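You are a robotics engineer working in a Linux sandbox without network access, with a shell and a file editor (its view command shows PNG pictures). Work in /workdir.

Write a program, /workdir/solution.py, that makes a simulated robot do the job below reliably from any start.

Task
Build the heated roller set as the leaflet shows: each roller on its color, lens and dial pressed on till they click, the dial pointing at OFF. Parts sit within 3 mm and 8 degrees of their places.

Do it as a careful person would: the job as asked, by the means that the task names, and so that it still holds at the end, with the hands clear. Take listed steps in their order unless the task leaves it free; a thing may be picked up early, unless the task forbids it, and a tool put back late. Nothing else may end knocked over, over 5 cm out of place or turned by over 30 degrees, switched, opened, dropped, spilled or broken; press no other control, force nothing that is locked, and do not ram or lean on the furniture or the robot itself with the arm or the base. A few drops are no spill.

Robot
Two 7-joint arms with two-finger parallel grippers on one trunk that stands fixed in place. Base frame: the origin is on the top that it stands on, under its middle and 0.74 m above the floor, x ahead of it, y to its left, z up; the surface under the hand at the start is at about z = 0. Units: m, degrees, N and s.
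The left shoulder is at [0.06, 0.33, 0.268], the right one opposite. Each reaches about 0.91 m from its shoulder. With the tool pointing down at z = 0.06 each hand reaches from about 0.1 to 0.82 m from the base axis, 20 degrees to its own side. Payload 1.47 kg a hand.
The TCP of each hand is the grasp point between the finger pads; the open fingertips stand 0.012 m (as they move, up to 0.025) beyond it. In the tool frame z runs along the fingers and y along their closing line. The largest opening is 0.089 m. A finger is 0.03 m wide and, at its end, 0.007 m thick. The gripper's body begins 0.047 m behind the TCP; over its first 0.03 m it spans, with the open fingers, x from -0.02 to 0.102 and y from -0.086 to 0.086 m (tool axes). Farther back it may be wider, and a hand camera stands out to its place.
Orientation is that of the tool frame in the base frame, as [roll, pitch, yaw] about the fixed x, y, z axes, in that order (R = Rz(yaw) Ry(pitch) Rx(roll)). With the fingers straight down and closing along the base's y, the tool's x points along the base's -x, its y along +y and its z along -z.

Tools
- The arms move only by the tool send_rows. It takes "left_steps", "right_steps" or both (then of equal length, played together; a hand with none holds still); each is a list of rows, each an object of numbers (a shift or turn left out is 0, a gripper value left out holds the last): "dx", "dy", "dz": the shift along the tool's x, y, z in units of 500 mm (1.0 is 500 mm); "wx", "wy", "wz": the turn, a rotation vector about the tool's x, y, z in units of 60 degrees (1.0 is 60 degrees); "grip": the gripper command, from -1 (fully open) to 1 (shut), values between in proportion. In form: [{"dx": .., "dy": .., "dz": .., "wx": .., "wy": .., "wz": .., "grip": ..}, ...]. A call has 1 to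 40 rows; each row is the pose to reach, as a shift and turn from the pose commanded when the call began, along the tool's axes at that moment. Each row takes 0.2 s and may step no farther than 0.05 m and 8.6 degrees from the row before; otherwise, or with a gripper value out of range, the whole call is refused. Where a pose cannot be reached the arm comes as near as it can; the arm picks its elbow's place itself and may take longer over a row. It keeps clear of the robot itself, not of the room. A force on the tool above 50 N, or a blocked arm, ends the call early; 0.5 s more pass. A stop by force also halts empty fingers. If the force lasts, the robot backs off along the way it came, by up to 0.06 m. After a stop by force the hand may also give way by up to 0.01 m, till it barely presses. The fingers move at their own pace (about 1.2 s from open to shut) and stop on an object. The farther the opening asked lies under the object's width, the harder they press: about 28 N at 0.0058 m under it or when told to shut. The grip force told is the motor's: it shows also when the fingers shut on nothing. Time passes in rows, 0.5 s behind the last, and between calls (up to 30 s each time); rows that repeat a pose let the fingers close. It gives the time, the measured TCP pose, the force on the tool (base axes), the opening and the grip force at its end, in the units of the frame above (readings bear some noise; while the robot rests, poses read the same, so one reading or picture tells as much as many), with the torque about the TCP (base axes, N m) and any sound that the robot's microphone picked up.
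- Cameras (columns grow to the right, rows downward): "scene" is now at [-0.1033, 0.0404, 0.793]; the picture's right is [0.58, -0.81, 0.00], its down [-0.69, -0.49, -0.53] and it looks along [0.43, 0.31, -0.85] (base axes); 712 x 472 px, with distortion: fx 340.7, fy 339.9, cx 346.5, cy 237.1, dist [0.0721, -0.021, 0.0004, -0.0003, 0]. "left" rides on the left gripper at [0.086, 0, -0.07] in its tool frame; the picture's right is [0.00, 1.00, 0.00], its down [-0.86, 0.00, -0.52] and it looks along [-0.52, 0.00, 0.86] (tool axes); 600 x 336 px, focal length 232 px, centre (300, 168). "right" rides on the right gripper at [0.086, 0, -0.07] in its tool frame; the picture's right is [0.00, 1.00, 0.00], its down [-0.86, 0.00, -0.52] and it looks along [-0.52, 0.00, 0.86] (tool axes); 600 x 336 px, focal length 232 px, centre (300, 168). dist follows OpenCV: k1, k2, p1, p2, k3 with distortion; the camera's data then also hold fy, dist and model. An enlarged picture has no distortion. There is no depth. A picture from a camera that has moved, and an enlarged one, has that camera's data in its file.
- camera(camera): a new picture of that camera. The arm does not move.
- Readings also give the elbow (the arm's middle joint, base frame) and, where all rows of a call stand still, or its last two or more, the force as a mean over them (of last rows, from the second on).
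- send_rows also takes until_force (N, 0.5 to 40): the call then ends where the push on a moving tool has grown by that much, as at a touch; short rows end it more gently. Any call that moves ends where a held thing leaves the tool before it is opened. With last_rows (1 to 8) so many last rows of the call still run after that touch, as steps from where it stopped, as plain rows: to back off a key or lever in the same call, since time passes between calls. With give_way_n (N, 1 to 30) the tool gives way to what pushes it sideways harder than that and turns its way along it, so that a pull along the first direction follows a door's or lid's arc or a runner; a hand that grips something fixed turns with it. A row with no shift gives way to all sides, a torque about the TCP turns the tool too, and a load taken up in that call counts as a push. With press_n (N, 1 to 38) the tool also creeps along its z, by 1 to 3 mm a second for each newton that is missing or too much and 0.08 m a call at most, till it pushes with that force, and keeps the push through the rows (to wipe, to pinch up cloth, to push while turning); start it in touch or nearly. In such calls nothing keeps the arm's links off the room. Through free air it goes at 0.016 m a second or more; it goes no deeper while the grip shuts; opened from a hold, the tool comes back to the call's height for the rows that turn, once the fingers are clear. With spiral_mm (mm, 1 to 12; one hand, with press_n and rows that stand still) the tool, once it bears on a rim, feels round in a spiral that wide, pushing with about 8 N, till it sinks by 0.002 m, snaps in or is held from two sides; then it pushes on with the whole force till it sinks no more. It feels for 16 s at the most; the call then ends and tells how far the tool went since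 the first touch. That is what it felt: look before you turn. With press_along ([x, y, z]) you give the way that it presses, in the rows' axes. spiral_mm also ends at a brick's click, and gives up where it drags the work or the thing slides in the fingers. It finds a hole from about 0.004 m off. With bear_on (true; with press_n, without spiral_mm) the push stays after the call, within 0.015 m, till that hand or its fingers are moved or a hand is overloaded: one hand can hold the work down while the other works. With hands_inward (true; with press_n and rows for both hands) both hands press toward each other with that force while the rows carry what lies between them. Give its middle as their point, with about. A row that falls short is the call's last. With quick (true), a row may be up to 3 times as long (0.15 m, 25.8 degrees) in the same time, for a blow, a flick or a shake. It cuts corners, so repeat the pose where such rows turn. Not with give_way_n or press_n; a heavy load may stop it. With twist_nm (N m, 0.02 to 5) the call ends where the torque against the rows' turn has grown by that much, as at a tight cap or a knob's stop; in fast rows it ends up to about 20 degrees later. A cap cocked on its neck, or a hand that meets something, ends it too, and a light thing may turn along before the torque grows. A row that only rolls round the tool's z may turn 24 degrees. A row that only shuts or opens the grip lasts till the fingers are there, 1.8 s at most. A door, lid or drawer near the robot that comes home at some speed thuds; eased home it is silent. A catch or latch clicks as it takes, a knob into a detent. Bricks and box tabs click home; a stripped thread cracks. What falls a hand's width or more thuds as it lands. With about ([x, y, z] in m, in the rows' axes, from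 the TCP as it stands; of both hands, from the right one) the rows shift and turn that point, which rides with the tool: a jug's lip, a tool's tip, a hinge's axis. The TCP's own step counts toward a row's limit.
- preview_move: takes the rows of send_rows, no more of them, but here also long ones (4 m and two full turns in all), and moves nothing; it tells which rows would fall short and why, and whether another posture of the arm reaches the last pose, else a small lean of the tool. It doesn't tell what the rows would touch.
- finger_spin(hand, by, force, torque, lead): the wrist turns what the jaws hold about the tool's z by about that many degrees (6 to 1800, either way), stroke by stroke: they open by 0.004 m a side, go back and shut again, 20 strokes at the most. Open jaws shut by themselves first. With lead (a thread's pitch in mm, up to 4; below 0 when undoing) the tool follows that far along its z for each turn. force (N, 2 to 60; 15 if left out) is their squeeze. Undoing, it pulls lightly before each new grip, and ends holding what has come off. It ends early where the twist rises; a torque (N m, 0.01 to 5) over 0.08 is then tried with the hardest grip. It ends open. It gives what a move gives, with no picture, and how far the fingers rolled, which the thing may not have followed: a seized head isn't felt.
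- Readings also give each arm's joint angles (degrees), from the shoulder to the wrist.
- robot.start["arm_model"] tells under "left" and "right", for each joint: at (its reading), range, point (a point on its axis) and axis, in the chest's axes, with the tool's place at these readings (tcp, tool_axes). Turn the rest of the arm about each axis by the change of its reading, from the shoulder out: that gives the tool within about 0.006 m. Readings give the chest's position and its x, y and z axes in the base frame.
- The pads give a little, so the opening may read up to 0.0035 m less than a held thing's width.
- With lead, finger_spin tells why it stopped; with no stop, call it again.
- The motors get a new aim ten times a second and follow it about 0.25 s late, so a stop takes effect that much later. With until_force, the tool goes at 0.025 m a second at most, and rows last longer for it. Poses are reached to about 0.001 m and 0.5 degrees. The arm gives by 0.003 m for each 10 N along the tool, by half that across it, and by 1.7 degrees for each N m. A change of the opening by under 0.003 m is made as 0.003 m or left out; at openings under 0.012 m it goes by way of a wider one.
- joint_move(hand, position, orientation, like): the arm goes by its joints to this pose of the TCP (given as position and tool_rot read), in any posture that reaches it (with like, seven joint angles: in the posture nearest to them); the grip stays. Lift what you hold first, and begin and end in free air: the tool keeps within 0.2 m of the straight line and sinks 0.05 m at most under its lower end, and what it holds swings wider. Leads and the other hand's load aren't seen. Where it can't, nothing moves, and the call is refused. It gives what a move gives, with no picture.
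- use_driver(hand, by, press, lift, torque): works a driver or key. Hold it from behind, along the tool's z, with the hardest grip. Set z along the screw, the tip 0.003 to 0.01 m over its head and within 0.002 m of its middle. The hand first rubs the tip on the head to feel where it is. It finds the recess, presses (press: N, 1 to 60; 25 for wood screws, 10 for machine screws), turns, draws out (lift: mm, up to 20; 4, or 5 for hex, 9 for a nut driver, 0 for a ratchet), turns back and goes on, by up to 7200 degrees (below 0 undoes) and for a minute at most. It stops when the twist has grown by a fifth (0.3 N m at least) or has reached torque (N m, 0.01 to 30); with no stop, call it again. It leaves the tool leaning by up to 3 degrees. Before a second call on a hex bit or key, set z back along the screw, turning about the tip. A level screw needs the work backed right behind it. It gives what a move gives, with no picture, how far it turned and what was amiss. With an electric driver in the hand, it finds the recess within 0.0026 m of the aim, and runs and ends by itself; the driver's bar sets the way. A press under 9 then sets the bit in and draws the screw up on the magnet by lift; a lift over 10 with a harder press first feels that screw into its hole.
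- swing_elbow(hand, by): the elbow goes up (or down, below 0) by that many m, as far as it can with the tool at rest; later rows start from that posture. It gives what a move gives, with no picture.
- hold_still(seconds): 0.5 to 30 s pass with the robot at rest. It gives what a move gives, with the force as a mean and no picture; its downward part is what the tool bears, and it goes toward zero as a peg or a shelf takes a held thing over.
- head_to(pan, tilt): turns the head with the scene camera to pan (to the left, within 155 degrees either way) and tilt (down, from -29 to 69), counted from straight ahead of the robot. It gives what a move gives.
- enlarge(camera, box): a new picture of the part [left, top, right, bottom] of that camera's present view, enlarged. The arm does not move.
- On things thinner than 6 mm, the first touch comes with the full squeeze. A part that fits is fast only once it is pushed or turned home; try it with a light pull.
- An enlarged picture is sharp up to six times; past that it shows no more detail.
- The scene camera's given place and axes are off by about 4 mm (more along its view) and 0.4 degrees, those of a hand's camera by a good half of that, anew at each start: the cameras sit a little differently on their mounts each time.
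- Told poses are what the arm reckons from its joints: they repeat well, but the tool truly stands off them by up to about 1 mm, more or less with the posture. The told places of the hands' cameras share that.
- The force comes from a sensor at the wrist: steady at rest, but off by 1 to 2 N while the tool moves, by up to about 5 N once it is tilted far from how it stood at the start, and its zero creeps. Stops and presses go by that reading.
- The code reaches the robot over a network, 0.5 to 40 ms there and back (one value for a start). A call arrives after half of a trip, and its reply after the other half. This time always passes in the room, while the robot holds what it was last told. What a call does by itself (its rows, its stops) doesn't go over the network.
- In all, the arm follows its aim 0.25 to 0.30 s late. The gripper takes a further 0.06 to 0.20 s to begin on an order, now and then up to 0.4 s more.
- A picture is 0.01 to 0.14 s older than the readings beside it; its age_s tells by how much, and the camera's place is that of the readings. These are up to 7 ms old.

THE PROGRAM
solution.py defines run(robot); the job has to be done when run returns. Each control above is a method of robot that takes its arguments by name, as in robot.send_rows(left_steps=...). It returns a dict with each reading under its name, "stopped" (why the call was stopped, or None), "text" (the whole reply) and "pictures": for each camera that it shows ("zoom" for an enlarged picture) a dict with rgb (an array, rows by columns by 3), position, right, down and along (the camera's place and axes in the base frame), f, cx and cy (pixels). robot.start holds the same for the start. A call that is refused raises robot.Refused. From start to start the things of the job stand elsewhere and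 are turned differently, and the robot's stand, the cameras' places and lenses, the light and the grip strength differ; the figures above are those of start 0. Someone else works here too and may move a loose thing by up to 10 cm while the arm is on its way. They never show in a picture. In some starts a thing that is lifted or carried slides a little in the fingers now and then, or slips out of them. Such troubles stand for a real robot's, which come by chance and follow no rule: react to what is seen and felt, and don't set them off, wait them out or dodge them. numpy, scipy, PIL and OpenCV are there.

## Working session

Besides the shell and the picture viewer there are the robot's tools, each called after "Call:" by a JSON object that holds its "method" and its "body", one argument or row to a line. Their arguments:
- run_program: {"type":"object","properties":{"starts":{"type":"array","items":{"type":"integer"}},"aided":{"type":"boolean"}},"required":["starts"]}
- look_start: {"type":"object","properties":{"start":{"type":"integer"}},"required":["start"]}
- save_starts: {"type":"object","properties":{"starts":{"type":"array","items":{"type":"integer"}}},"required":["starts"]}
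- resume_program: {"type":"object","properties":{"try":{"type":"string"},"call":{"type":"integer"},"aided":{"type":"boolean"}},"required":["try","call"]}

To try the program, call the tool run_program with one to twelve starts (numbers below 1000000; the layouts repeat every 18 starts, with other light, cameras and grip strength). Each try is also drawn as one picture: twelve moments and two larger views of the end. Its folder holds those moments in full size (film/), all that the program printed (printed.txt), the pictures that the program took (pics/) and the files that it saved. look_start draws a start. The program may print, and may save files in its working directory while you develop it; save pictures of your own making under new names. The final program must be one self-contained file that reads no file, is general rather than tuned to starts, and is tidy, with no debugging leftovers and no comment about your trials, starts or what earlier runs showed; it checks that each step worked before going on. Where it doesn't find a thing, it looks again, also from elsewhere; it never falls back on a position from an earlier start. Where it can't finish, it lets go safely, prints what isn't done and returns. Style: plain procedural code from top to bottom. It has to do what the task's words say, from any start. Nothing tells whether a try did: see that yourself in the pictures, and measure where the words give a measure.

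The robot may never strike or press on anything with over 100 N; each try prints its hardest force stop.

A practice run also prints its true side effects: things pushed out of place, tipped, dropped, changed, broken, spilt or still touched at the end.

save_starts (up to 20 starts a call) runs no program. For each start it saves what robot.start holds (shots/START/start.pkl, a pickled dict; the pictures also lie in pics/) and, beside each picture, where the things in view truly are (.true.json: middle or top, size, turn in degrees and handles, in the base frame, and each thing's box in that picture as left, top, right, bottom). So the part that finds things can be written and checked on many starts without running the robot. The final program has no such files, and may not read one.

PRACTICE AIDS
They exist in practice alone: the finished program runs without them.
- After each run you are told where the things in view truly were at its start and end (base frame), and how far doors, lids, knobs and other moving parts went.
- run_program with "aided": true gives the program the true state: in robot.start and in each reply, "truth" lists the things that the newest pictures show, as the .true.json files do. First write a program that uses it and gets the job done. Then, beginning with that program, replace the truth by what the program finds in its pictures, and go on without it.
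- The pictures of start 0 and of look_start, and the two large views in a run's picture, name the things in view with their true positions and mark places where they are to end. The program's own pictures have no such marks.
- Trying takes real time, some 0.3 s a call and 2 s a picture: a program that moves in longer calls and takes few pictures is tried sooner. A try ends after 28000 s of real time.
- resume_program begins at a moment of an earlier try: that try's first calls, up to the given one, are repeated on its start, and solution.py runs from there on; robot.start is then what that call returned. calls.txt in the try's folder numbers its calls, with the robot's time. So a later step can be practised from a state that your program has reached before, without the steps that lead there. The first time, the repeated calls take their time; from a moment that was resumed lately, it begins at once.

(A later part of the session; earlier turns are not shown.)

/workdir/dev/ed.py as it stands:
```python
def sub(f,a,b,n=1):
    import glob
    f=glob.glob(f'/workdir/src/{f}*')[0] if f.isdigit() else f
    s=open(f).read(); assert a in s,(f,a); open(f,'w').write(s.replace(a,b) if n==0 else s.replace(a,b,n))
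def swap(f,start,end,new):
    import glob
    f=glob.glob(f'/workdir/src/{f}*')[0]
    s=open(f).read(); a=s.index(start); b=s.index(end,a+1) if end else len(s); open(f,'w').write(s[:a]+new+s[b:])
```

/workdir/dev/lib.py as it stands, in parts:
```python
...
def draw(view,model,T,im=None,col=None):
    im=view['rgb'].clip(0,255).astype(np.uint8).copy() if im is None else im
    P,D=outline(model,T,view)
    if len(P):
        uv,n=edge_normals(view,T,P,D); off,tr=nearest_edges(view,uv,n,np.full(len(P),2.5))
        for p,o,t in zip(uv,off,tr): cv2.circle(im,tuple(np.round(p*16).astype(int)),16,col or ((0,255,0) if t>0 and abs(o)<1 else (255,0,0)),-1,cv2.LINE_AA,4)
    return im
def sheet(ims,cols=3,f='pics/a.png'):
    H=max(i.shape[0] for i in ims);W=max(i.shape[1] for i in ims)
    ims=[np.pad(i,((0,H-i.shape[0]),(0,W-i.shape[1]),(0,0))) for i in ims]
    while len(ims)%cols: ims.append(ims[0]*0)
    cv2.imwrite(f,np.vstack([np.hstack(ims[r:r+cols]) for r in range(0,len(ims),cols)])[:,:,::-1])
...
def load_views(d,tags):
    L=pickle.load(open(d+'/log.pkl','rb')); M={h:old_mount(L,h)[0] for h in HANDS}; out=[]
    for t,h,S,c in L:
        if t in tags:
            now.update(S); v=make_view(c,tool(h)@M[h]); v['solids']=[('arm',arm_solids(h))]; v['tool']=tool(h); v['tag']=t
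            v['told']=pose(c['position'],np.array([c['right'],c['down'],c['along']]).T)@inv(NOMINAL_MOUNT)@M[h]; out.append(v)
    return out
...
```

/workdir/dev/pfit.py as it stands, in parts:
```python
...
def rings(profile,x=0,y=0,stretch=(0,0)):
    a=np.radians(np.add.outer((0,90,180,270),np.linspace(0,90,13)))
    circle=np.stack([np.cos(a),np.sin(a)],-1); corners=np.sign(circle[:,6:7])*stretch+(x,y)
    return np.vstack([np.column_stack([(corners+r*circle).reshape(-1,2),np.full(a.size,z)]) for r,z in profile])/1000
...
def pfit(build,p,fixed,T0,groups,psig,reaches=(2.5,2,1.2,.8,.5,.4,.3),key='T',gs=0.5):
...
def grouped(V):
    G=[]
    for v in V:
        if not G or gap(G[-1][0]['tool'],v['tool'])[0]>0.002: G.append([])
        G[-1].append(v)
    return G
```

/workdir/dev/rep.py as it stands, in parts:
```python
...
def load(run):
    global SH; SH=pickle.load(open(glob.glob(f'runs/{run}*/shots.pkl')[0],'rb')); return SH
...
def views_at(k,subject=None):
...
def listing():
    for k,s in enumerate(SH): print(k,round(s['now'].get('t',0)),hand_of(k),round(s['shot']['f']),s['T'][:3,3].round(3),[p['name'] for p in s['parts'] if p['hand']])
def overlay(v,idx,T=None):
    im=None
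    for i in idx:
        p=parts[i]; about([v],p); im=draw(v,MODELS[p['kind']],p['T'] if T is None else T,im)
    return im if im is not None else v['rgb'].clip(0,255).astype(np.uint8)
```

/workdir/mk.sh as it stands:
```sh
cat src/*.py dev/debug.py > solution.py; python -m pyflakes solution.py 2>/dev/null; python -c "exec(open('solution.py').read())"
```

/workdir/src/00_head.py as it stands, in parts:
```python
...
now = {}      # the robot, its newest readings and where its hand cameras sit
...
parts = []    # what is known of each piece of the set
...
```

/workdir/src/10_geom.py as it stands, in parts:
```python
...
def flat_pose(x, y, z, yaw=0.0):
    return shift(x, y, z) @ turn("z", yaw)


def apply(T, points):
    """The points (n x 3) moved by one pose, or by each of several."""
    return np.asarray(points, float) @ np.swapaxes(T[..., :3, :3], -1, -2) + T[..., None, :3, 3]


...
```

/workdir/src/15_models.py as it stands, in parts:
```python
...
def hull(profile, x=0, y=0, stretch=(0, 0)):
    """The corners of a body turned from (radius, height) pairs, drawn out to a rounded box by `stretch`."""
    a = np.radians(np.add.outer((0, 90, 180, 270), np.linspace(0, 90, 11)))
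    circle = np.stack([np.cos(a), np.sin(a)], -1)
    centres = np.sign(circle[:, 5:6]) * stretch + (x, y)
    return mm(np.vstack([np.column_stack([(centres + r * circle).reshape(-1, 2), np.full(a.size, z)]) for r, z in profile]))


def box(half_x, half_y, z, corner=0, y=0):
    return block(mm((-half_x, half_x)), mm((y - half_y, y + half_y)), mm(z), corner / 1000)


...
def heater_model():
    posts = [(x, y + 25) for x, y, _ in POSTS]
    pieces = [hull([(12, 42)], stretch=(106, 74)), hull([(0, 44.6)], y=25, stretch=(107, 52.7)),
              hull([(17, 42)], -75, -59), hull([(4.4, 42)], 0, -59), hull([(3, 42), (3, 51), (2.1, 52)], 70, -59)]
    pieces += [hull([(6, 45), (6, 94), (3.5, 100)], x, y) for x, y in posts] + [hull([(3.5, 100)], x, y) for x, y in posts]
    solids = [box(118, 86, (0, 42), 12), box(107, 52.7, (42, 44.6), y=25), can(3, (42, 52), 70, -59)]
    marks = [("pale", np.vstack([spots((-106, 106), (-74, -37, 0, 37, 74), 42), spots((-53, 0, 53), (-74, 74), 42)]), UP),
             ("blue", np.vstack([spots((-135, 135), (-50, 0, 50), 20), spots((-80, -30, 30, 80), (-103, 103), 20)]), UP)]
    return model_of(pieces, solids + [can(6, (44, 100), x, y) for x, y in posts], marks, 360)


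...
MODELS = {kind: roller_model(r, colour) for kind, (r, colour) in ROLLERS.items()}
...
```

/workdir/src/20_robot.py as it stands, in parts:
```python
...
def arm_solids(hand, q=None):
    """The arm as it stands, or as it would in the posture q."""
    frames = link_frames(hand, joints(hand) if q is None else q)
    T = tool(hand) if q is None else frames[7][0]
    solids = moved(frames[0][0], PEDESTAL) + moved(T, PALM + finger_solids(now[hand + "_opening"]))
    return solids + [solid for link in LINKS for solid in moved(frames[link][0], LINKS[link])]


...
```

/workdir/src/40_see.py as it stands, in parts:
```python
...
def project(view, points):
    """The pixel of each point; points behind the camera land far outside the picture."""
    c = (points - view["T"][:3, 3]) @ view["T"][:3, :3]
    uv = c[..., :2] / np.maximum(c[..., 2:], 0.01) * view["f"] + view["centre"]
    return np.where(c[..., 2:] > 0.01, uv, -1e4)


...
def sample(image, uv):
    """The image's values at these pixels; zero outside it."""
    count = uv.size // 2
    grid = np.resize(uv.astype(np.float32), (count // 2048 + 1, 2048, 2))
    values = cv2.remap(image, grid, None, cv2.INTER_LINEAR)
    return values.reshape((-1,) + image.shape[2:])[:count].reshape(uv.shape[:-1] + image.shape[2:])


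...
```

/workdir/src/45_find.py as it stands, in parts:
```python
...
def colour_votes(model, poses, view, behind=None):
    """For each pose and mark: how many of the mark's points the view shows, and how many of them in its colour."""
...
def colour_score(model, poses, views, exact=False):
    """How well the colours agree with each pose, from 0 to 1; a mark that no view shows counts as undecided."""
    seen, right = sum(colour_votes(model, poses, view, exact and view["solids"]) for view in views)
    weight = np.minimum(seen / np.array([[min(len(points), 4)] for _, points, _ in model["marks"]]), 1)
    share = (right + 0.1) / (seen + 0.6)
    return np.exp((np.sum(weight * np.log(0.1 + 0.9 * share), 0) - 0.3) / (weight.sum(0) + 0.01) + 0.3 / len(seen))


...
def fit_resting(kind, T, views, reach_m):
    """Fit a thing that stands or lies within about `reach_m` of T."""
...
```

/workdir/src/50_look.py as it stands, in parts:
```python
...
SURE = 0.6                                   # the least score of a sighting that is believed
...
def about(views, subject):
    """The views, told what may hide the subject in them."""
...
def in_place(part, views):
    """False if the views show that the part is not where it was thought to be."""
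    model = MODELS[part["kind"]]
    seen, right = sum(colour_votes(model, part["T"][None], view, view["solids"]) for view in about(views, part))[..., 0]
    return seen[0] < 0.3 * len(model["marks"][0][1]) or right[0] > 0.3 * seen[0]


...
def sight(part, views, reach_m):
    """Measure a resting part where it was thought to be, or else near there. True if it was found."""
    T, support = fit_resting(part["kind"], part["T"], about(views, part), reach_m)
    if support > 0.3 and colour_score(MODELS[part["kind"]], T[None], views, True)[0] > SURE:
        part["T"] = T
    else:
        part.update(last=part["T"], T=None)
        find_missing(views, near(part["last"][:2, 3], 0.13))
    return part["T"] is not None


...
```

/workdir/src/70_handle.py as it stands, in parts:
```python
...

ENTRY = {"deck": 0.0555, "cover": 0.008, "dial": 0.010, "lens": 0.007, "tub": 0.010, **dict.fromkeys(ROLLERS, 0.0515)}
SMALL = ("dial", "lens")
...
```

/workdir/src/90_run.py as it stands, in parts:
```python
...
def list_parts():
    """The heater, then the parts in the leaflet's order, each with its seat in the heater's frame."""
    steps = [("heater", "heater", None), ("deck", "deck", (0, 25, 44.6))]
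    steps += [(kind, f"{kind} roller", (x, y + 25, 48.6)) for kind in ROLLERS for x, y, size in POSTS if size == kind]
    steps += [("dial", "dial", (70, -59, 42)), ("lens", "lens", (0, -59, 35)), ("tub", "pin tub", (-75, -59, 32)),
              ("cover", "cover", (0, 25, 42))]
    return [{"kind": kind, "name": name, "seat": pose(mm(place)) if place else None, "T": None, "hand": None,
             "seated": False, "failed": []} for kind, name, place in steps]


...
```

```bash
cd /workdir && cat > /tmp/a.py <<'EOF'
exec(open('dev/rep.py').read())
load('022'); listing()
ims=[]
for k in (27,28,29):
    v=views_at(k); ims.append(overlay(v[0],[i for i,p in enumerate(parts) if p['T'] is not None]))
    print(k,[(i,p['name']) for i,p in enumerate(parts) if p['T'] is None],[(i,p['name']) for i,p in enumerate(parts) if p['T'] is not None and not p['seated'] and not in_place(p,v)])
sheet(ims,2)
EOF
python /tmp/a.py | tail -16
```

```text
23 112 left 232 [ 0.274 -0.035  0.159] []
24 121 left 232 [0.414 0.132 0.269] ['large roller']
25 123 left 232 [0.415 0.13  0.239] ['large roller']
26 123 left 656 [0.415 0.13  0.239] ['large roller']
27 134 left 232 [0.414 0.13  0.273] []
28 138 left 232 [ 0.39  -0.177  0.221] []
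29 140 left 232 [ 0.389 -0.176  0.159] []
30 145 left 232 [ 0.451 -0.195  0.443] []
31 148 left 232 [ 0.428 -0.199  0.221] []
32 150 left 232 [ 0.429 -0.199  0.159] []
33 155 left 232 [ 0.451 -0.195  0.442] []
34 158 left 232 [ 0.429 -0.199  0.221] []
35 160 left 232 [ 0.429 -0.2    0.159] []
27 [] []
28 [] []
29 [] []
```

View /workdir/pics/a.png

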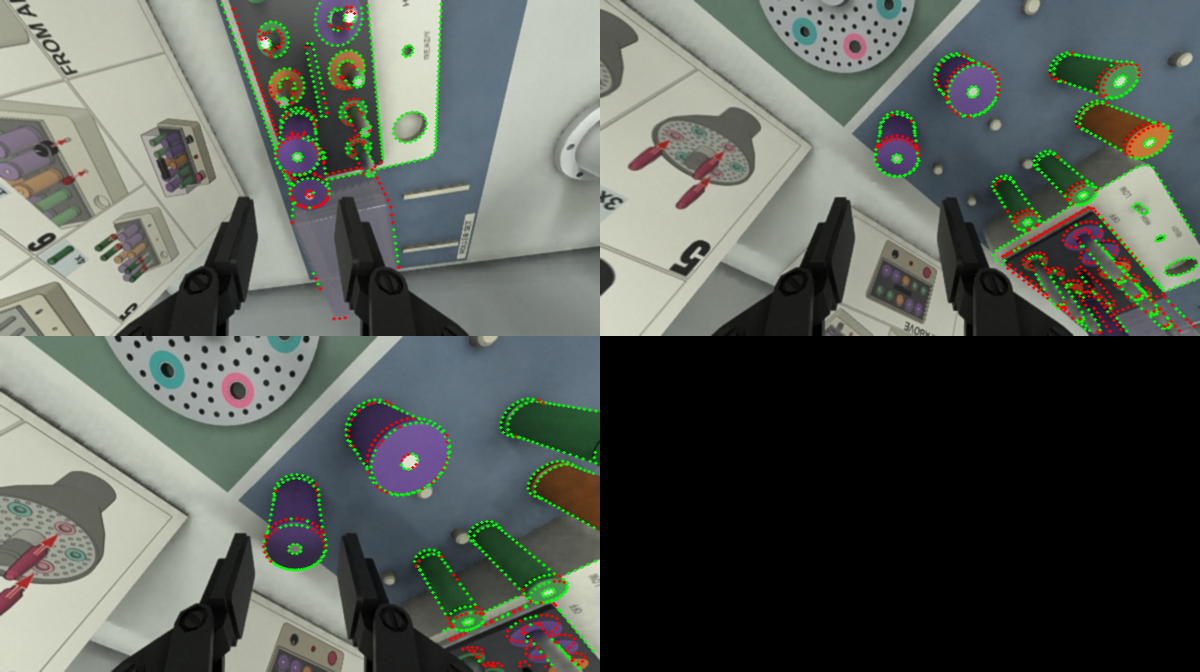

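```bash
cd /workdir && cat > /tmp/a.py <<'EOF'
exec(open('dev/rep.py').read())
load('022')
for k in (22,23,28,29,32):
    v=views_at(k); p=next(p for p in parts[1:] if not p['seated']); about(v,p)
    T,s=fit_resting(p['kind'],p['T'],v,0.003)
    print(k,s,colour_score(MODELS[p['kind']],T[None],v,True),colour_votes(MODELS[p['kind']],T[None],v[0],v[0]['solids'])[...,0].tolist())
    for c,P,n in MODELS[p['kind']]['marks'][1:]:
        print(c,sample(v[0]['rgb'],project(v[0],apply(T,P))).mean(0),now['left tint'])
EOF
python /tmp/a.py | tail -16
```

```text
22 0.6344086021505376 [0.935] [[9.0, 8.0, 4.0], [9.0, 8.0, 4.0]]
purple [ 77.045  58.825 103.04 ] [185.08  189.459 176.146]
pale [155.502 157.045 144.069] [185.08  189.459 176.146]
23 0.6607142857142857 [0.921] [[15.0, 8.0, 4.0], [14.0, 8.0, 4.0]]
purple [61.322 49.25  78.763] [185.08  189.459 176.146]
pale [131.283 132.112 118.464] [185.08  189.459 176.146]
28 0.631578947368421 [0.935] [[9.0, 8.0, 4.0], [9.0, 8.0, 4.0]]
purple [ 84.806  63.723 114.372] [185.08  189.459 176.146]
pale [180.486 181.639 166.75 ] [185.08  189.459 176.146]
29 0.7295081967213115 [0.481] [[16.0, 8.0, 4.0], [16.0, 8.0, 0.0]]
purple [59.597 46.934 77.795] [185.08  189.459 176.146]
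pale [116.418 117.568 106.207] [185.08  189.459 176.146]
32 0.7272727272727273 [0.481] [[16.0, 8.0, 4.0], [16.0, 8.0, 0.0]]
purple [54.272 43.935 70.915] [185.08  189.459 176.146]
pale [110.141 111.094 100.621] [185.08  189.459 176.146]
```

```bash
cd /workdir && cat dev/pfit.py; ls runs | head -40; grep -l "heater" dev/t*.py
```

```text
exec(open('dev/lib.py').read())
from scipy.optimize import least_squares
def rings(profile,x=0,y=0,stretch=(0,0)):
    a=np.radians(np.add.outer((0,90,180,270),np.linspace(0,90,13)))
    circle=np.stack([np.cos(a),np.sin(a)],-1); corners=np.sign(circle[:,6:7])*stretch+(x,y)
    return np.vstack([np.column_stack([(corners+r*circle).reshape(-1,2),np.full(a.size,z)]) for r,z in profile])/1000
def B(x,y,z,c=0): return block(np.array(x)/1e3,np.array(y)/1e3,np.array(z)/1e3,c/1e3)
def Dm(r,z,x=0,y=0): return drum(r/1e3,np.array(z)/1e3,x/1e3,y/1e3)
def heater(p):
    posts=[(p['pitch']*k,p['yc']+s*p['row']) for k in range(-2,3) for s in(-1,1)]
    P=[rings([(p['cr'],p['h'])],0,0,(p['a']-p['cr'],p['b']-p['cr'])),rings([(0,p['hp'])],0,p['yp'],(p['pa'],p['pb'])),
       rings([(p['wr'],p['h'])],p['wx'],p['wy']),rings([(p['hr'],p['h'])],p['hx'],p['hy']),rings([(p['sr'],p['h']),(p['sr'],p['sh']-p['sc']),(p['st'],p['sh'])],p['sx'],p['sy']),rings([(p['st'],p['sh'])],p['sx'],p['sy'])]
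    P+=[rings([(p['r'],p['hp']),(p['r'],p['ht']-p['tl']),(p['rt'],p['ht'])],x,y) for x,y in posts]+[rings([(p['rt'],p['ht'])],x,y) for x,y in posts]
    S=[B((-p['a'],p['a']),(-p['b'],p['b']),(0,p['h']),p['cr']),B((-p['pa'],p['pa']),(p['yp']-p['pb'],p['yp']+p['pb']),(p['h'],p['hp']))]+[Dm(p['r'],(p['hp'],p['ht']),x,y) for x,y in posts]
    return dict(pieces=P,solids=S)
def deck(p):
    P=[rings([(p['cr'],0),(p['cr'],p['t'])],0,0,(p['a']-p['cr'],p['b']-p['cr'])),rings([(1,p['t']),(1,p['h']-1),(0,p['h'])],0,0,(p['fa']-1,p['fb']-1))]
    for k,n in zip(range(-2,3),'LLMSS'):
        for s in(-1,1): P+=[rings([(p[n],p['t'])],s*p['pitch']*k,s*p['row']),rings([(p['ri'],p['t'])],s*p['pitch']*k,s*p['row'])]
    return dict(pieces=P,solids=[B((-p['a'],p['a']),(-p['b'],p['b']),(0,p['t']),p['cr']),B((-p['fa'],p['fa']),(-p['fb'],p['fb']),(0,p['h']))])
def cover(p):
    e=p['e'];c=p['c']
    P=[rings([(e,p['h']),(e,p['H']-e),(e*.707,p['H']-e*.293),(0,p['H'])],0,0,(p['ha']-e,p['hb']-e)),rings([(c,0),(c,p['h']-c),(c*.707,p['h']-c*.293),(0,p['h'])],0,0,(p['a']-c,p['b']-c))]
    return dict(pieces=P,solids=[B((-p['a'],p['a']),(-p['b'],p['b']),(0,p['h'])),B((-p['ha'],p['ha']),(-p['hb'],p['hb']),(0,p['H']))])
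def roller(p):
    R=p['R'];H=p['H']
    return dict(pieces=[rings([(p['dot'],H)]),rings([(R-p['c'],H)]),rings([(R,H-p['ft']),(R,H-p['c']),(R-p['c'],H)]),rings([(p['rb'],p['fb']+1),(p['rb'],H-p['ft']-1)]),rings([(R,0),(R,p['fb'])])],solids=[Dm(p['rb'],(0,H)),Dm(R,(0,p['fb'])),Dm(R,(H-p['ft'],H))])
def tub(p):
    R=p['R'];H=p['H']
    return dict(pieces=[rings([(R-p['c'],H)]),rings([(R,H-p['ft']),(R,H-p['c']),(R-p['c'],H)]),rings([(p['rb']-p['cb'],0),(p['rb'],p['cb']),(p['rb'],H-p['ft'])])],solids=[Dm(p['rb'],(0,H)),Dm(R,(H-p['ft'],H))])
def dial(p):
    R=p['R'];H=p['H']
    return dict(pieces=[rings([(R-p['c'],H)]),rings([(p['rb'],0),(R,H-p['c']),(R-p['c'],H)]),rings([(0,H+p['dz'])],0,(p['m0']+p['m1'])/2,(p['mw'],(p['m1']-p['m0'])/2))],solids=[Dm(R,(0,H))])
def lens(p):
    return dict(pieces=[rings([(p['R'],p['s']),(p['R'],p['H']-p['c']),(p['rt'],p['H'])]),rings([(p['r0'],0),(p['r'],p['c0']),(p['r'],p['s'])])],solids=[Dm(p['R'],(p['s'],p['H'])),Dm(p['r'],(0,p['s']))])
def pfit(build,p,fixed,T0,groups,psig,reaches=(2.5,2,1.2,.8,.5,.4,.3),key='T',gs=0.5):
    names=[k for k in p if k not in fixed]; n=len(names); G=len(groups)
    z=np.zeros(n+6+3*G); base=np.array([p[k] for k in names],float)
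    def un(z):
        q=dict(p); q.update(zip(names,base+z[:n])); 
        T=pose(T0[:3,3]+z[n:n+3]/1e3,Rotation.from_rotvec(z[n+3:n+6],degrees=True).as_matrix()@T0[:3,:3])
        return q,T,[shift(*z[n+6+3*g:n+9+3*g]/1e3)@T for g in range(G)]
    for g in groups:
        for v in g: v['T']=v[key]
    for reach in reaches:
        q,T,Ts=un(z); m=build(q); obs=[]
        for g,vs in enumerate(groups):
            for v in vs:
                for k,pc in enumerate(m['pieces']):
                    P,D=outline(dict(pieces=[pc],solids=m['solids']),Ts[g],v,8)
                    if len(P)<1: continue
                    uv,nn=edge_normals(v,Ts[g],P,D); sz=pixel_size(v,apply(Ts[g],P)); rp=np.clip(reach/1e3/sz,2,25)
                    off,tr=nearest_edges(v,uv,nn,rp); ok=tr>0
                    pu=project(v,apply(Ts[g],pc)); nn=nn*np.sign(np.sum((uv-pu.mean(0))*nn,1))[:,None]; 
                    e=uv+off[:,None]*edge_normals(v,Ts[g],P,D)[1]
                    idx=np.argmax(pu@nn.T,0)
                    if ok.any(): obs.append((g,v,k,idx[ok],nn[ok],e[ok],(np.sqrt(tr)/(1+(3*off/rp)**2))[ok],sz[ok]))
        def res(z):
            q,T,Ts=un(z); m=build(q)
            r=[np.sum((project(v,apply(Ts[g],m['pieces'][k][idx]))-e)*nn,1)*w for g,v,k,idx,nn,e,w,sz in obs]
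            return np.concatenate(r+[z[:n]/2,z[n:n+6]/psig,z[n+6:]/gs*3])
        r0=res(z); J=np.array([(res(z+1e-3*e)-r0)/1e-3 for e in np.eye(len(z))]).T
        z=z-np.linalg.solve(J.T@J,J.T@r0)
    q,T,Ts=un(z); sd=np.sqrt(np.diag(np.linalg.inv(J.T@J)))
    print(build.__name__,{k:round(float(v),2) for k,v in q.items()},'rms',round(float(np.sqrt(np.mean(r0**2))),2)); print(' pose',T[:3,3]*1e3,round(float(yaw_of(T)),2),round(float(lean_of(T)),2),'offs',z[n+6:].reshape(-1,3).round(2).tolist())
    return build(q),Ts
def grouped(V):
    G=[]
    for v in V:
        if not G or gap(G[-1][0]['tool'],v['tool'])[0]>0.002: G.append([])
        G[-1].append(v)
    return G
002_start1
003_start0
004_start0
005_start0
006_start0
008_start0
009_start0
010_start0
011_start0
011_start1
011_start10
011_start11
011_start2
011_start3
011_start4
011_start5
011_start6
011_start7
011_start8
011_start9
012_start0
013_start0
013_start1
013_start11
013_start12
013_start13
013_start14
013_start15
013_start16
013_start17
013_start4
013_start8
013_start9
014_start0
014_start18
015_start2
016_start2
017_start2
018_start2
019_start2
dev/t17.py
dev/t18.py
dev/t25.py
dev/t26.py
```

```bash
cd /workdir && cat > /tmp/a.py <<'EOF'
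exec(open('dev/rep.py').read())
load('021'); v=views_at(12); a=v[0]['rgb'].clip(0,255).astype(np.uint8)[:240,:200]
load('020'); v=views_at(6); b=v[0]['rgb'].clip(0,255).astype(np.uint8); u=project(v[0],np.array([0.385,0.173,0.05])).astype(int); b=b[max(0,u[1]-80):u[1]+80,u[0]-100:u[0]+100]
load('022'); v=views_at(25); c=v[1]['rgb'].clip(0,255).astype(np.uint8); d=v[0]['rgb'].clip(0,255).astype(np.uint8)
sheet([cv2.resize(a,None,fx=2.5,fy=2.5,interpolation=cv2.INTER_CUBIC),cv2.resize(b,None,fx=3,fy=3,interpolation=cv2.INTER_CUBIC),c,d],2)
EOF
python /tmp/a.py | tail -16; ls runs/008_start0 runs/009_start0 runs/010_start0 runs/012_start0; cat dev/t18.py
```

```text
runs/008_start0:
calls.txt
film
film.png
pics
printed.txt
solution.py

runs/009_start0:
calls.txt
film
film.png
log.pkl
pics
printed.txt
solution.py

runs/010_start0:
calls.txt
film
film.png
log.pkl
pics
printed.txt
solution.py

runs/012_start0:
calls.txt
film
film.png
log.pkl
pics
printed.txt
solution.py
exec(open('dev/pfit.py').read())
for s in (0,18):
  for key in ('T','told'):
    G=grouped(load_views(f'runs/014_start{s}',['heater']))
    p=dict(pitch=40,yc=26,row=28,cr=12,h=40,a=118,b=86,hp=44,yp=26,pa=107,pb=53,wr=17,wx=-76,wy=-58,hr=4.3,hx=0,hy=-58,sr=3,sh=50,sc=1.5,st=2,sx=70,sy=-58,r=6,ht=100,tl=8,rt=3.5)
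    m,Ts=pfit(heater,p,[],flat_pose(0.383,0.262,0,-90.4),G,np.array([5,5,.01,.01,.01,3]),key=key)
sheet([draw(G[g][k],m,Ts[g]) for g,k in [(0,0),(1,0),(2,0),(3,0),(3,4),(3,5),(4,4),(4,5),(0,4)]])
```

View /workdir/pics/a.png

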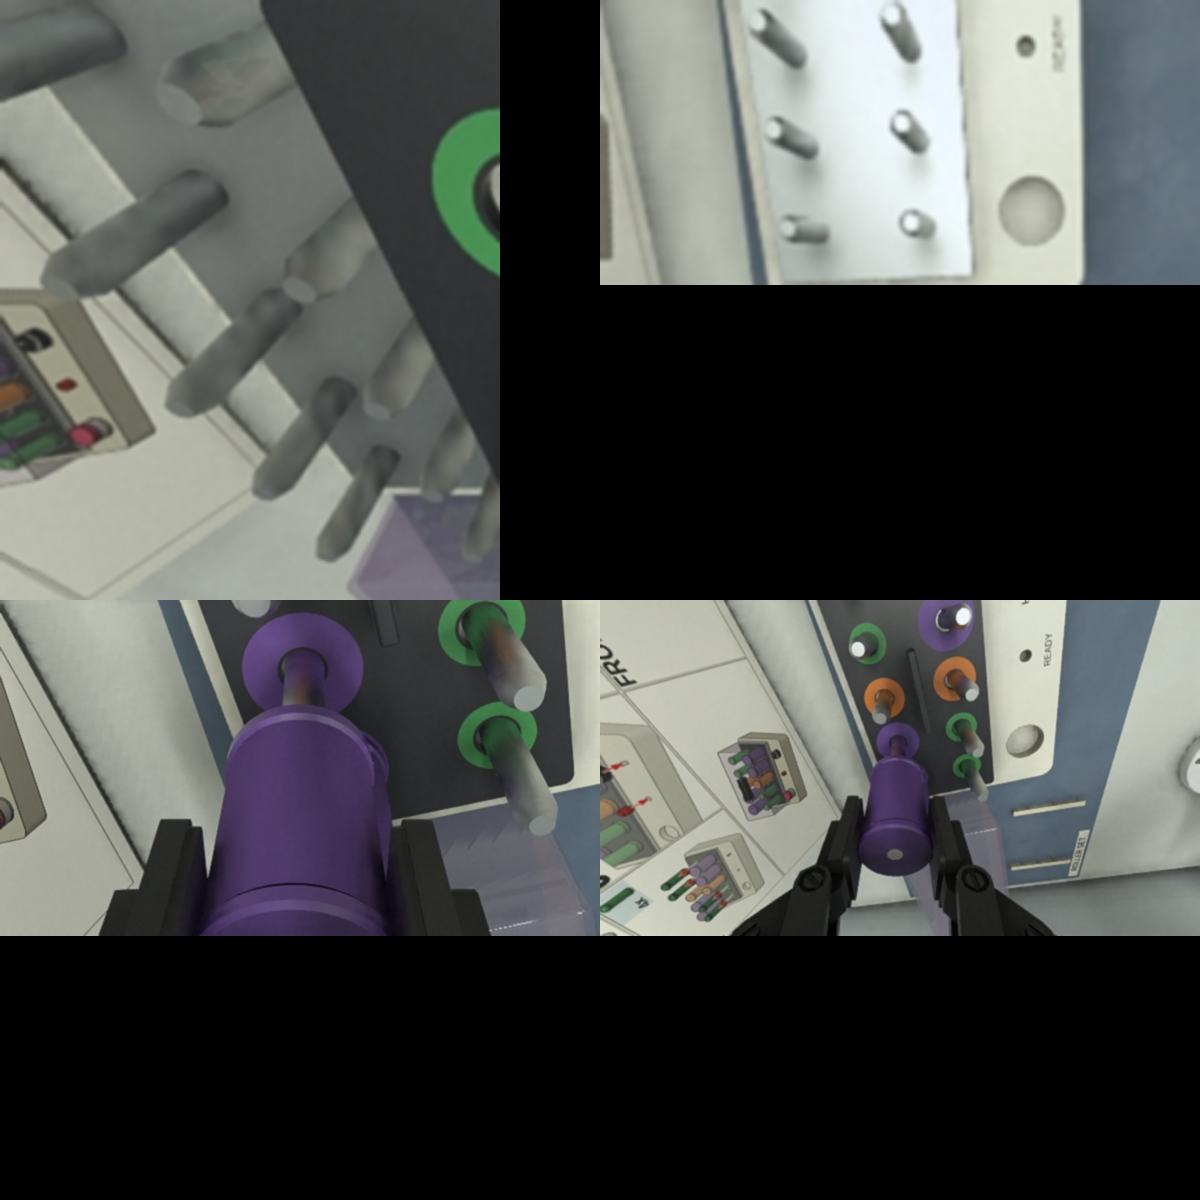

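```bash
cd /workdir && export OMP_NUM_THREADS=1 OPENBLAS_NUM_THREADS=1 && python - <<'EOF'
exec(open('dev/ed.py').read())
sub('dev/lib.py',"v['solids']=[('arm',arm_solids(h))]","v['solids']=arm_solids(h)")
sub('dev/pfit.py',"rings([(0,p['hp'])],0,p['yp'],(p['pa'],p['pb'])),","rings([(p['pc'],p['hp'])],0,p['yp'],(p['pa']-p['pc'],p['pb']-p['pc'])),rings([(p['pc'],p['hp']),(p['pc'],p['h'])],0,p['yp'],(p['pa']-p['pc'],p['pb']-p['pc'])),")
EOF
cat > dev/t18.py <<'EOF'
exec(open('dev/pfit.py').read())
for s in (0,18):
  for key in ('T',):
    G=grouped(load_views(f'runs/014_start{s}',['heater']))
    p=dict(pitch=40,yc=25,row=28,cr=12,h=42,a=118,b=86,hp=48,yp=25,pa=106,pb=52,pc=1,wr=17,wx=-75,wy=-59,hr=4.4,hx=0,hy=-59,sr=3,sh=52,sc=1,st=2.1,sx=70,sy=-59,r=6,ht=100,tl=6,rt=3.5)
    m,Ts=pfit(heater,p,['hp','ht'],flat_pose(0.383,0.262,0,-90.4),G,np.array([5,5,.01,.01,.01,3]),key=key)
sheet([draw(G[g][k],m,Ts[g]) for g,k in [(0,0),(1,0),(2,0),(3,0),(3,4),(3,5),(4,4),(4,5),(0,4)]],2)
EOF
python dev/t18.py
```

```text
heater {'pitch': 40.04, 'yc': 25.04, 'row': 28.03, 'cr': 12.19, 'h': 42.16, 'a': 117.94, 'b': 85.89, 'hp': 48.0, 'yp': 24.85, 'pa': 105.93, 'pb': 51.77, 'pc': -0.15, 'wr': 17.05, 'wx': -75.15, 'wy': -58.94, 'hr': 4.44, 'hx': -0.06, 'hy': -59.02, 'sr': 2.96, 'sh': 52.3, 'sc': 0.84, 'st': 1.97, 'sx': 70.01, 'sy': -59.06, 'r': 5.96, 'ht': 100.0, 'tl': 5.57, 'rt': 3.52} rms 0.2
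 pose [383.385 262.241   0.004] -90.45 0.0 offs [[-0.18, -0.59, -0.07], [0.21, -0.08, 0.42], [-0.15, -0.08, 0.24], [0.04, 0.56, 0.33], [0.09, 0.19, 0.21]]
heater {'pitch': 39.98, 'yc': 24.99, 'row': 28.0, 'cr': 12.46, 'h': 42.1, 'a': 117.84, 'b': 85.82, 'hp': 48.0, 'yp': 24.84, 'pa': 105.95, 'pb': 51.96, 'pc': 0.14, 'wr': 16.99, 'wx': -74.86, 'wy': -58.94, 'hr': 4.44, 'hx': 0.05, 'hy': -58.92, 'sr': 2.93, 'sh': 52.59, 'sc': 1.22, 'st': 2.03, 'sx': 69.89, 'sy': -58.92, 'r': 5.95, 'ht': 100.0, 'tl': 5.65, 'rt': 3.51} rms 0.19
 pose [383.447 262.228   0.001] -90.41 0.01 offs [[-0.05, 0.24, -0.0], [0.1, 0.11, -0.06], [-0.05, -0.03, 0.07], [-0.06, -0.26, 0.11], [0.07, -0.05, 0.11]]
```

View /workdir/pics/a.png

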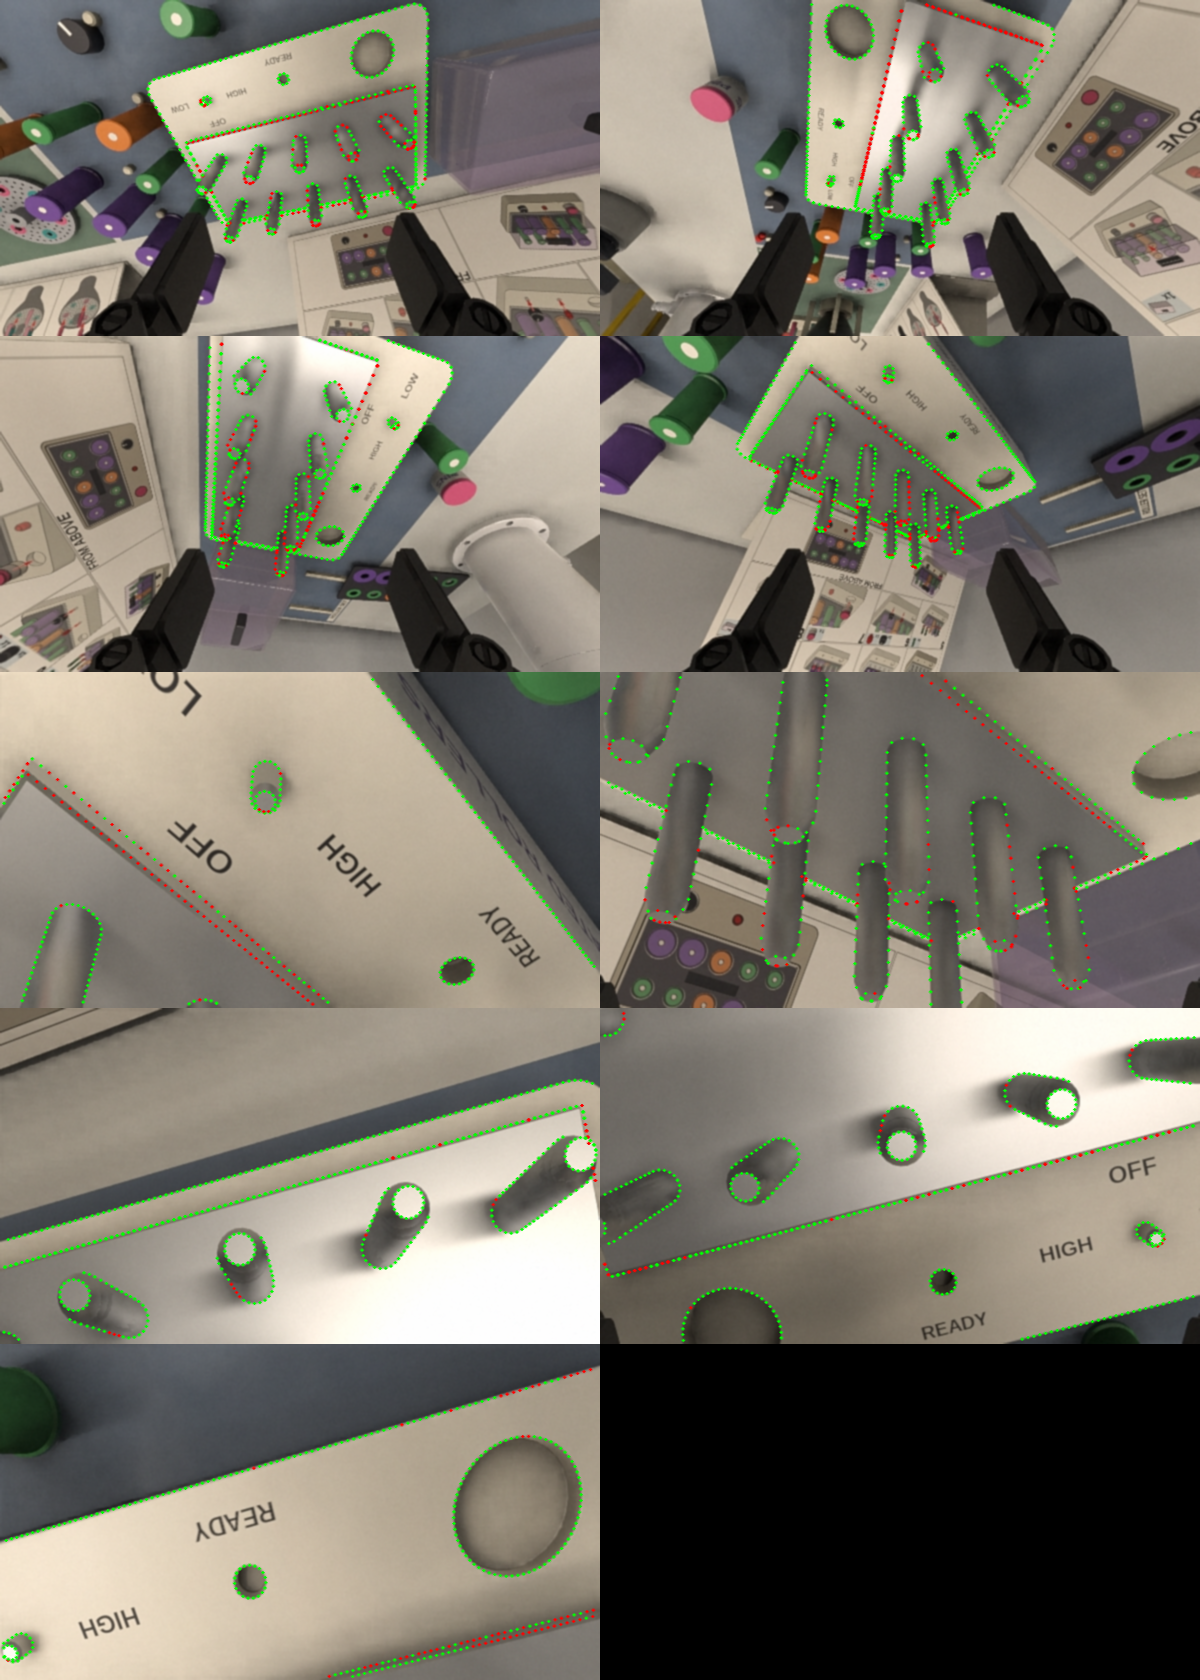

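```bash
cd /workdir && python - <<'EOF'
exec(open('dev/ed.py').read())
sub('15','hull([(0, 44.6)], y=25, stretch=(107, 52.7))','hull([(0, 42), (0, 48)], y=25, stretch=(106, 52))')
sub('15','(3, 51), (2.1, 52)]','(3, 51.4), (2, 52.4)]')
sub('15','hull([(6, 45), (6, 94), (3.5, 100)], x, y)','hull([(6, 48), (6, 94.4), (3.5, 100)], x, y)')
sub('15','box(107, 52.7, (42, 44.6), y=25)','box(106, 52, (42, 48), y=25)')
sub('90','(0, 25, 44.6)','(0, 25, 48)')
sub('90','48.6','52')
sub('70','"deck": 0.0555, "cover": 0.008','"deck": 0.052, "cover": 0.010')
sub('70','0.0515','0.048')
sub('50','''    if support > 0.3 and colour_score(MODELS[part["kind"]], T[None], views, True)[0] > SURE:''','''    if colour_score(MODELS[part["kind"]], T[None], views, True)[0] * min(support, 0.6) > 0.22:''')
EOF
sh mk.sh
```

```text
(no output)
```

Call:
{"method": "run_program", "body": {
  "starts": [2]
}}

```text
start 2: the program ran to its end; ended at 554 s after 487 calls; force stops 0; side effects: none; picture: runs/023_start2/film.png
truly, at the start (base frame, m): roller heater middle [0.385, 0.173, 0.05], turned -87.0 degrees; roller deck middle [0.203, 0.467, 0.018], turned -14.0 degrees; large roller middle [0.381, -0.116, 0.031], turned -90.0 degrees; large roller middle [0.453, -0.116, 0.031], turned -90.0 degrees; medium roller middle [0.185, -0.115, 0.031], turned 12.0 degrees; small roller middle [0.415, 0.018, 0.031], turned 159.0 degrees; small roller middle [0.309, -0.054, 0.031], turned -90.0 degrees; small roller middle [0.365, 0.023, 0.031], turned -2.0 degrees; small roller middle [0.112, 0.064, 0.031], turned -101.0 degrees; medium roller middle [0.309, 0.009, 0.031], turned -90.0 degrees; large roller middle [0.472, -0.014, 0.031], turned -87.0 degrees; large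 roller middle [0.358, -0.06, 0.031], turned -101.0 degrees; pin tub middle [0.212, 0.09, 0.018], turned 66.0 degrees; roller cover middle [0.404, 0.426, 0.05], turned -85.0 degrees; heat dial middle [0.093, -0.071, 0.009], turned -70.0 degrees; lamp lens middle [0.196, -0.169, 0.007], turned -170.0 degrees
truly, at the end (base frame, m): roller heater middle [0.387, 0.174, 0.05], turned -87.0 degrees; roller deck middle [0.413, 0.175, 0.061], turned -87.0 degrees; large roller middle [0.386, 0.135, 0.083], turned -42.0 degrees; large roller middle [0.388, 0.095, 0.083], turned -57.0 degrees; medium roller middle [0.385, 0.174, 0.083], turned 119.0 degrees; small roller middle [0.444, 0.097, 0.083], turned 162.0 degrees; small roller middle [0.382, 0.215, 0.083], turned -72.0 degrees; small roller middle [0.381, 0.254, 0.083], turned -14.0 degrees; small roller middle [0.442, 0.137, 0.083], turned 6.0 degrees; medium roller middle [0.44, 0.177, 0.083], turned -58.0 degrees; large roller middle [0.437, 0.256, 0.083], turned -40.0 degrees; large roller middle [0.439, 0.217, 0.083], turned -9.0 degrees; pin tub middle [0.325, 0.247, 0.05], turned 114.0 degrees; roller cover middle [0.413, 0.176, 0.092], turned -87.0 degrees; heat dial middle [0.332, 0.101, 0.051], turned -88.0 degrees; lamp lens middle [0.337, 0.166, 0.049], turned -103.0 degrees
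opening: 0.0175
left_grasp_force: 0.0
left_joint angles: [-43.6, -39.1, 10.2, 104.5, -159.7, -92.6, 76.4]
left_elbow: [-0.0378, 0.223, 0.5281]
right_position: [0.3338, 0.1705, 0.069]
right_tool_rot: [179.2, -8.3, 167.3]
right_force: [-2.2, -11.9, 36.1]
right_mean force: [-2.28, -11.63, 34.62]
right_torque: [-0.5, 0.03, -0.07]
right_opening: 0.0135
right_grasp_force: 27.8
right_joint angles: [50.8, 31.8, 9.1, 101.1, 4.5, 49.5, -111.6]
right_elbow: [0.1788, -0.171, 0.4899]
right joints allow a turn about the tool's z of: [320.0, -100.0]
chest position: [-0.0002, 0.0001, 0.2679]
chest axes: [[1.0, 0.0, 0.0004], [0.0, 1.0, 0.0002], [-0.0004, -0.0002, 1.0]]
head pan, tilt: [20.7, 62.9]
    [486] heater [-4.47  0.85 -0.31  0.03 -0.06 -0.27] 0.7702
    [486] check [ 1.13  2.49 -0.02 -0.   -0.01  0.1 ] 0.3019 [0.38]
    [486] plan pin tub right seat 94 [  2.   8.  69. 130. -11.  47. -87.] [  0.     0.    42.49 180.     0.     0.  ]
    [496] seen pin tub [-0.58  0.21 -0.05 -0.01 -0.01  0.  ]
    [498] seen pin tub [-0.21  0.28 -0.1  -0.01 -0.02  0.  ]
    [502] closed 0.0325 0.033 [-0.2, -0.2, 0.3]
    [508] held pin tub [-0.57  0.05 -0.05  0.02 -0.15  0.  ] 0.7273
    [508] heater [ 0.12  0.28 -0.02 -0.    0.01 -0.  ] 0.5569
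    [510] held pin tub [ 0.26  0.    0.35 -0.03  0.12  0.  ] 0.7701
    [510] heater [-0.04  0.13  0.22 -0.01  0.04  0.02] 0.6811
    [516] STOP stopped in row 6 (right hand): the force on the tool changed by as much as was asked; the commanded pose now lies on the row's line, as far along as the tool got
    [516] lowered -0.0 [-0.4, -0.4, 0.9] [0.0, -0.04, 0.03]
    [520] heater [ 0.41 -0.05 -0.08 -0.    0.01  0.09] 0.5036
    [520] check [-0.97  0.87 -0.07  0.01 -0.   -0.1 ] 0.6739 [0.91]
    [520] plan cover left seat 138 [ -9. -20.  -6. 142.  -3.  58.  81.] [  0.     0.   107.96 180.     0.     0.  ]
    [528] seen cover [ 1.1  -0.59 -0.02 -0.01 -0.02  0.13]
    [530] seen cover [ 0.86 -0.37 -0.34  0.01 -0.02 -0.16]
    [534] closed 0.014 0.0136 [-0.3, -0.2, 1.5]
    [540] held cover [-0.84 -0.08 -2.2  -0.05  0.05  0.16] 0.7594
    [540] heater [-0.4  -0.15 -0.03 -0.02 -0.   -0.18] 0.4311
    [543] held cover [ 0.25  0.14 -0.01  0.03 -0.12 -0.03] 0.697
    [545] held cover [-0.31 -0.25 -0.35 -0.13  0.06 -0.01] 0.8358
    [550] lowered -0.0021 [0.3, 0.0, 0.2] [0.24, 0.2, -0.02]
    [554] heater [-0.05  0.47  0.07 -0.01 -0.02 -0.04] 0.5079
    [554] check [-0.58  0.62  0.01  0.    0.02 -0.06] 0.66 [0.94]
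    [554] cpu 46.5701 pictures 116
```

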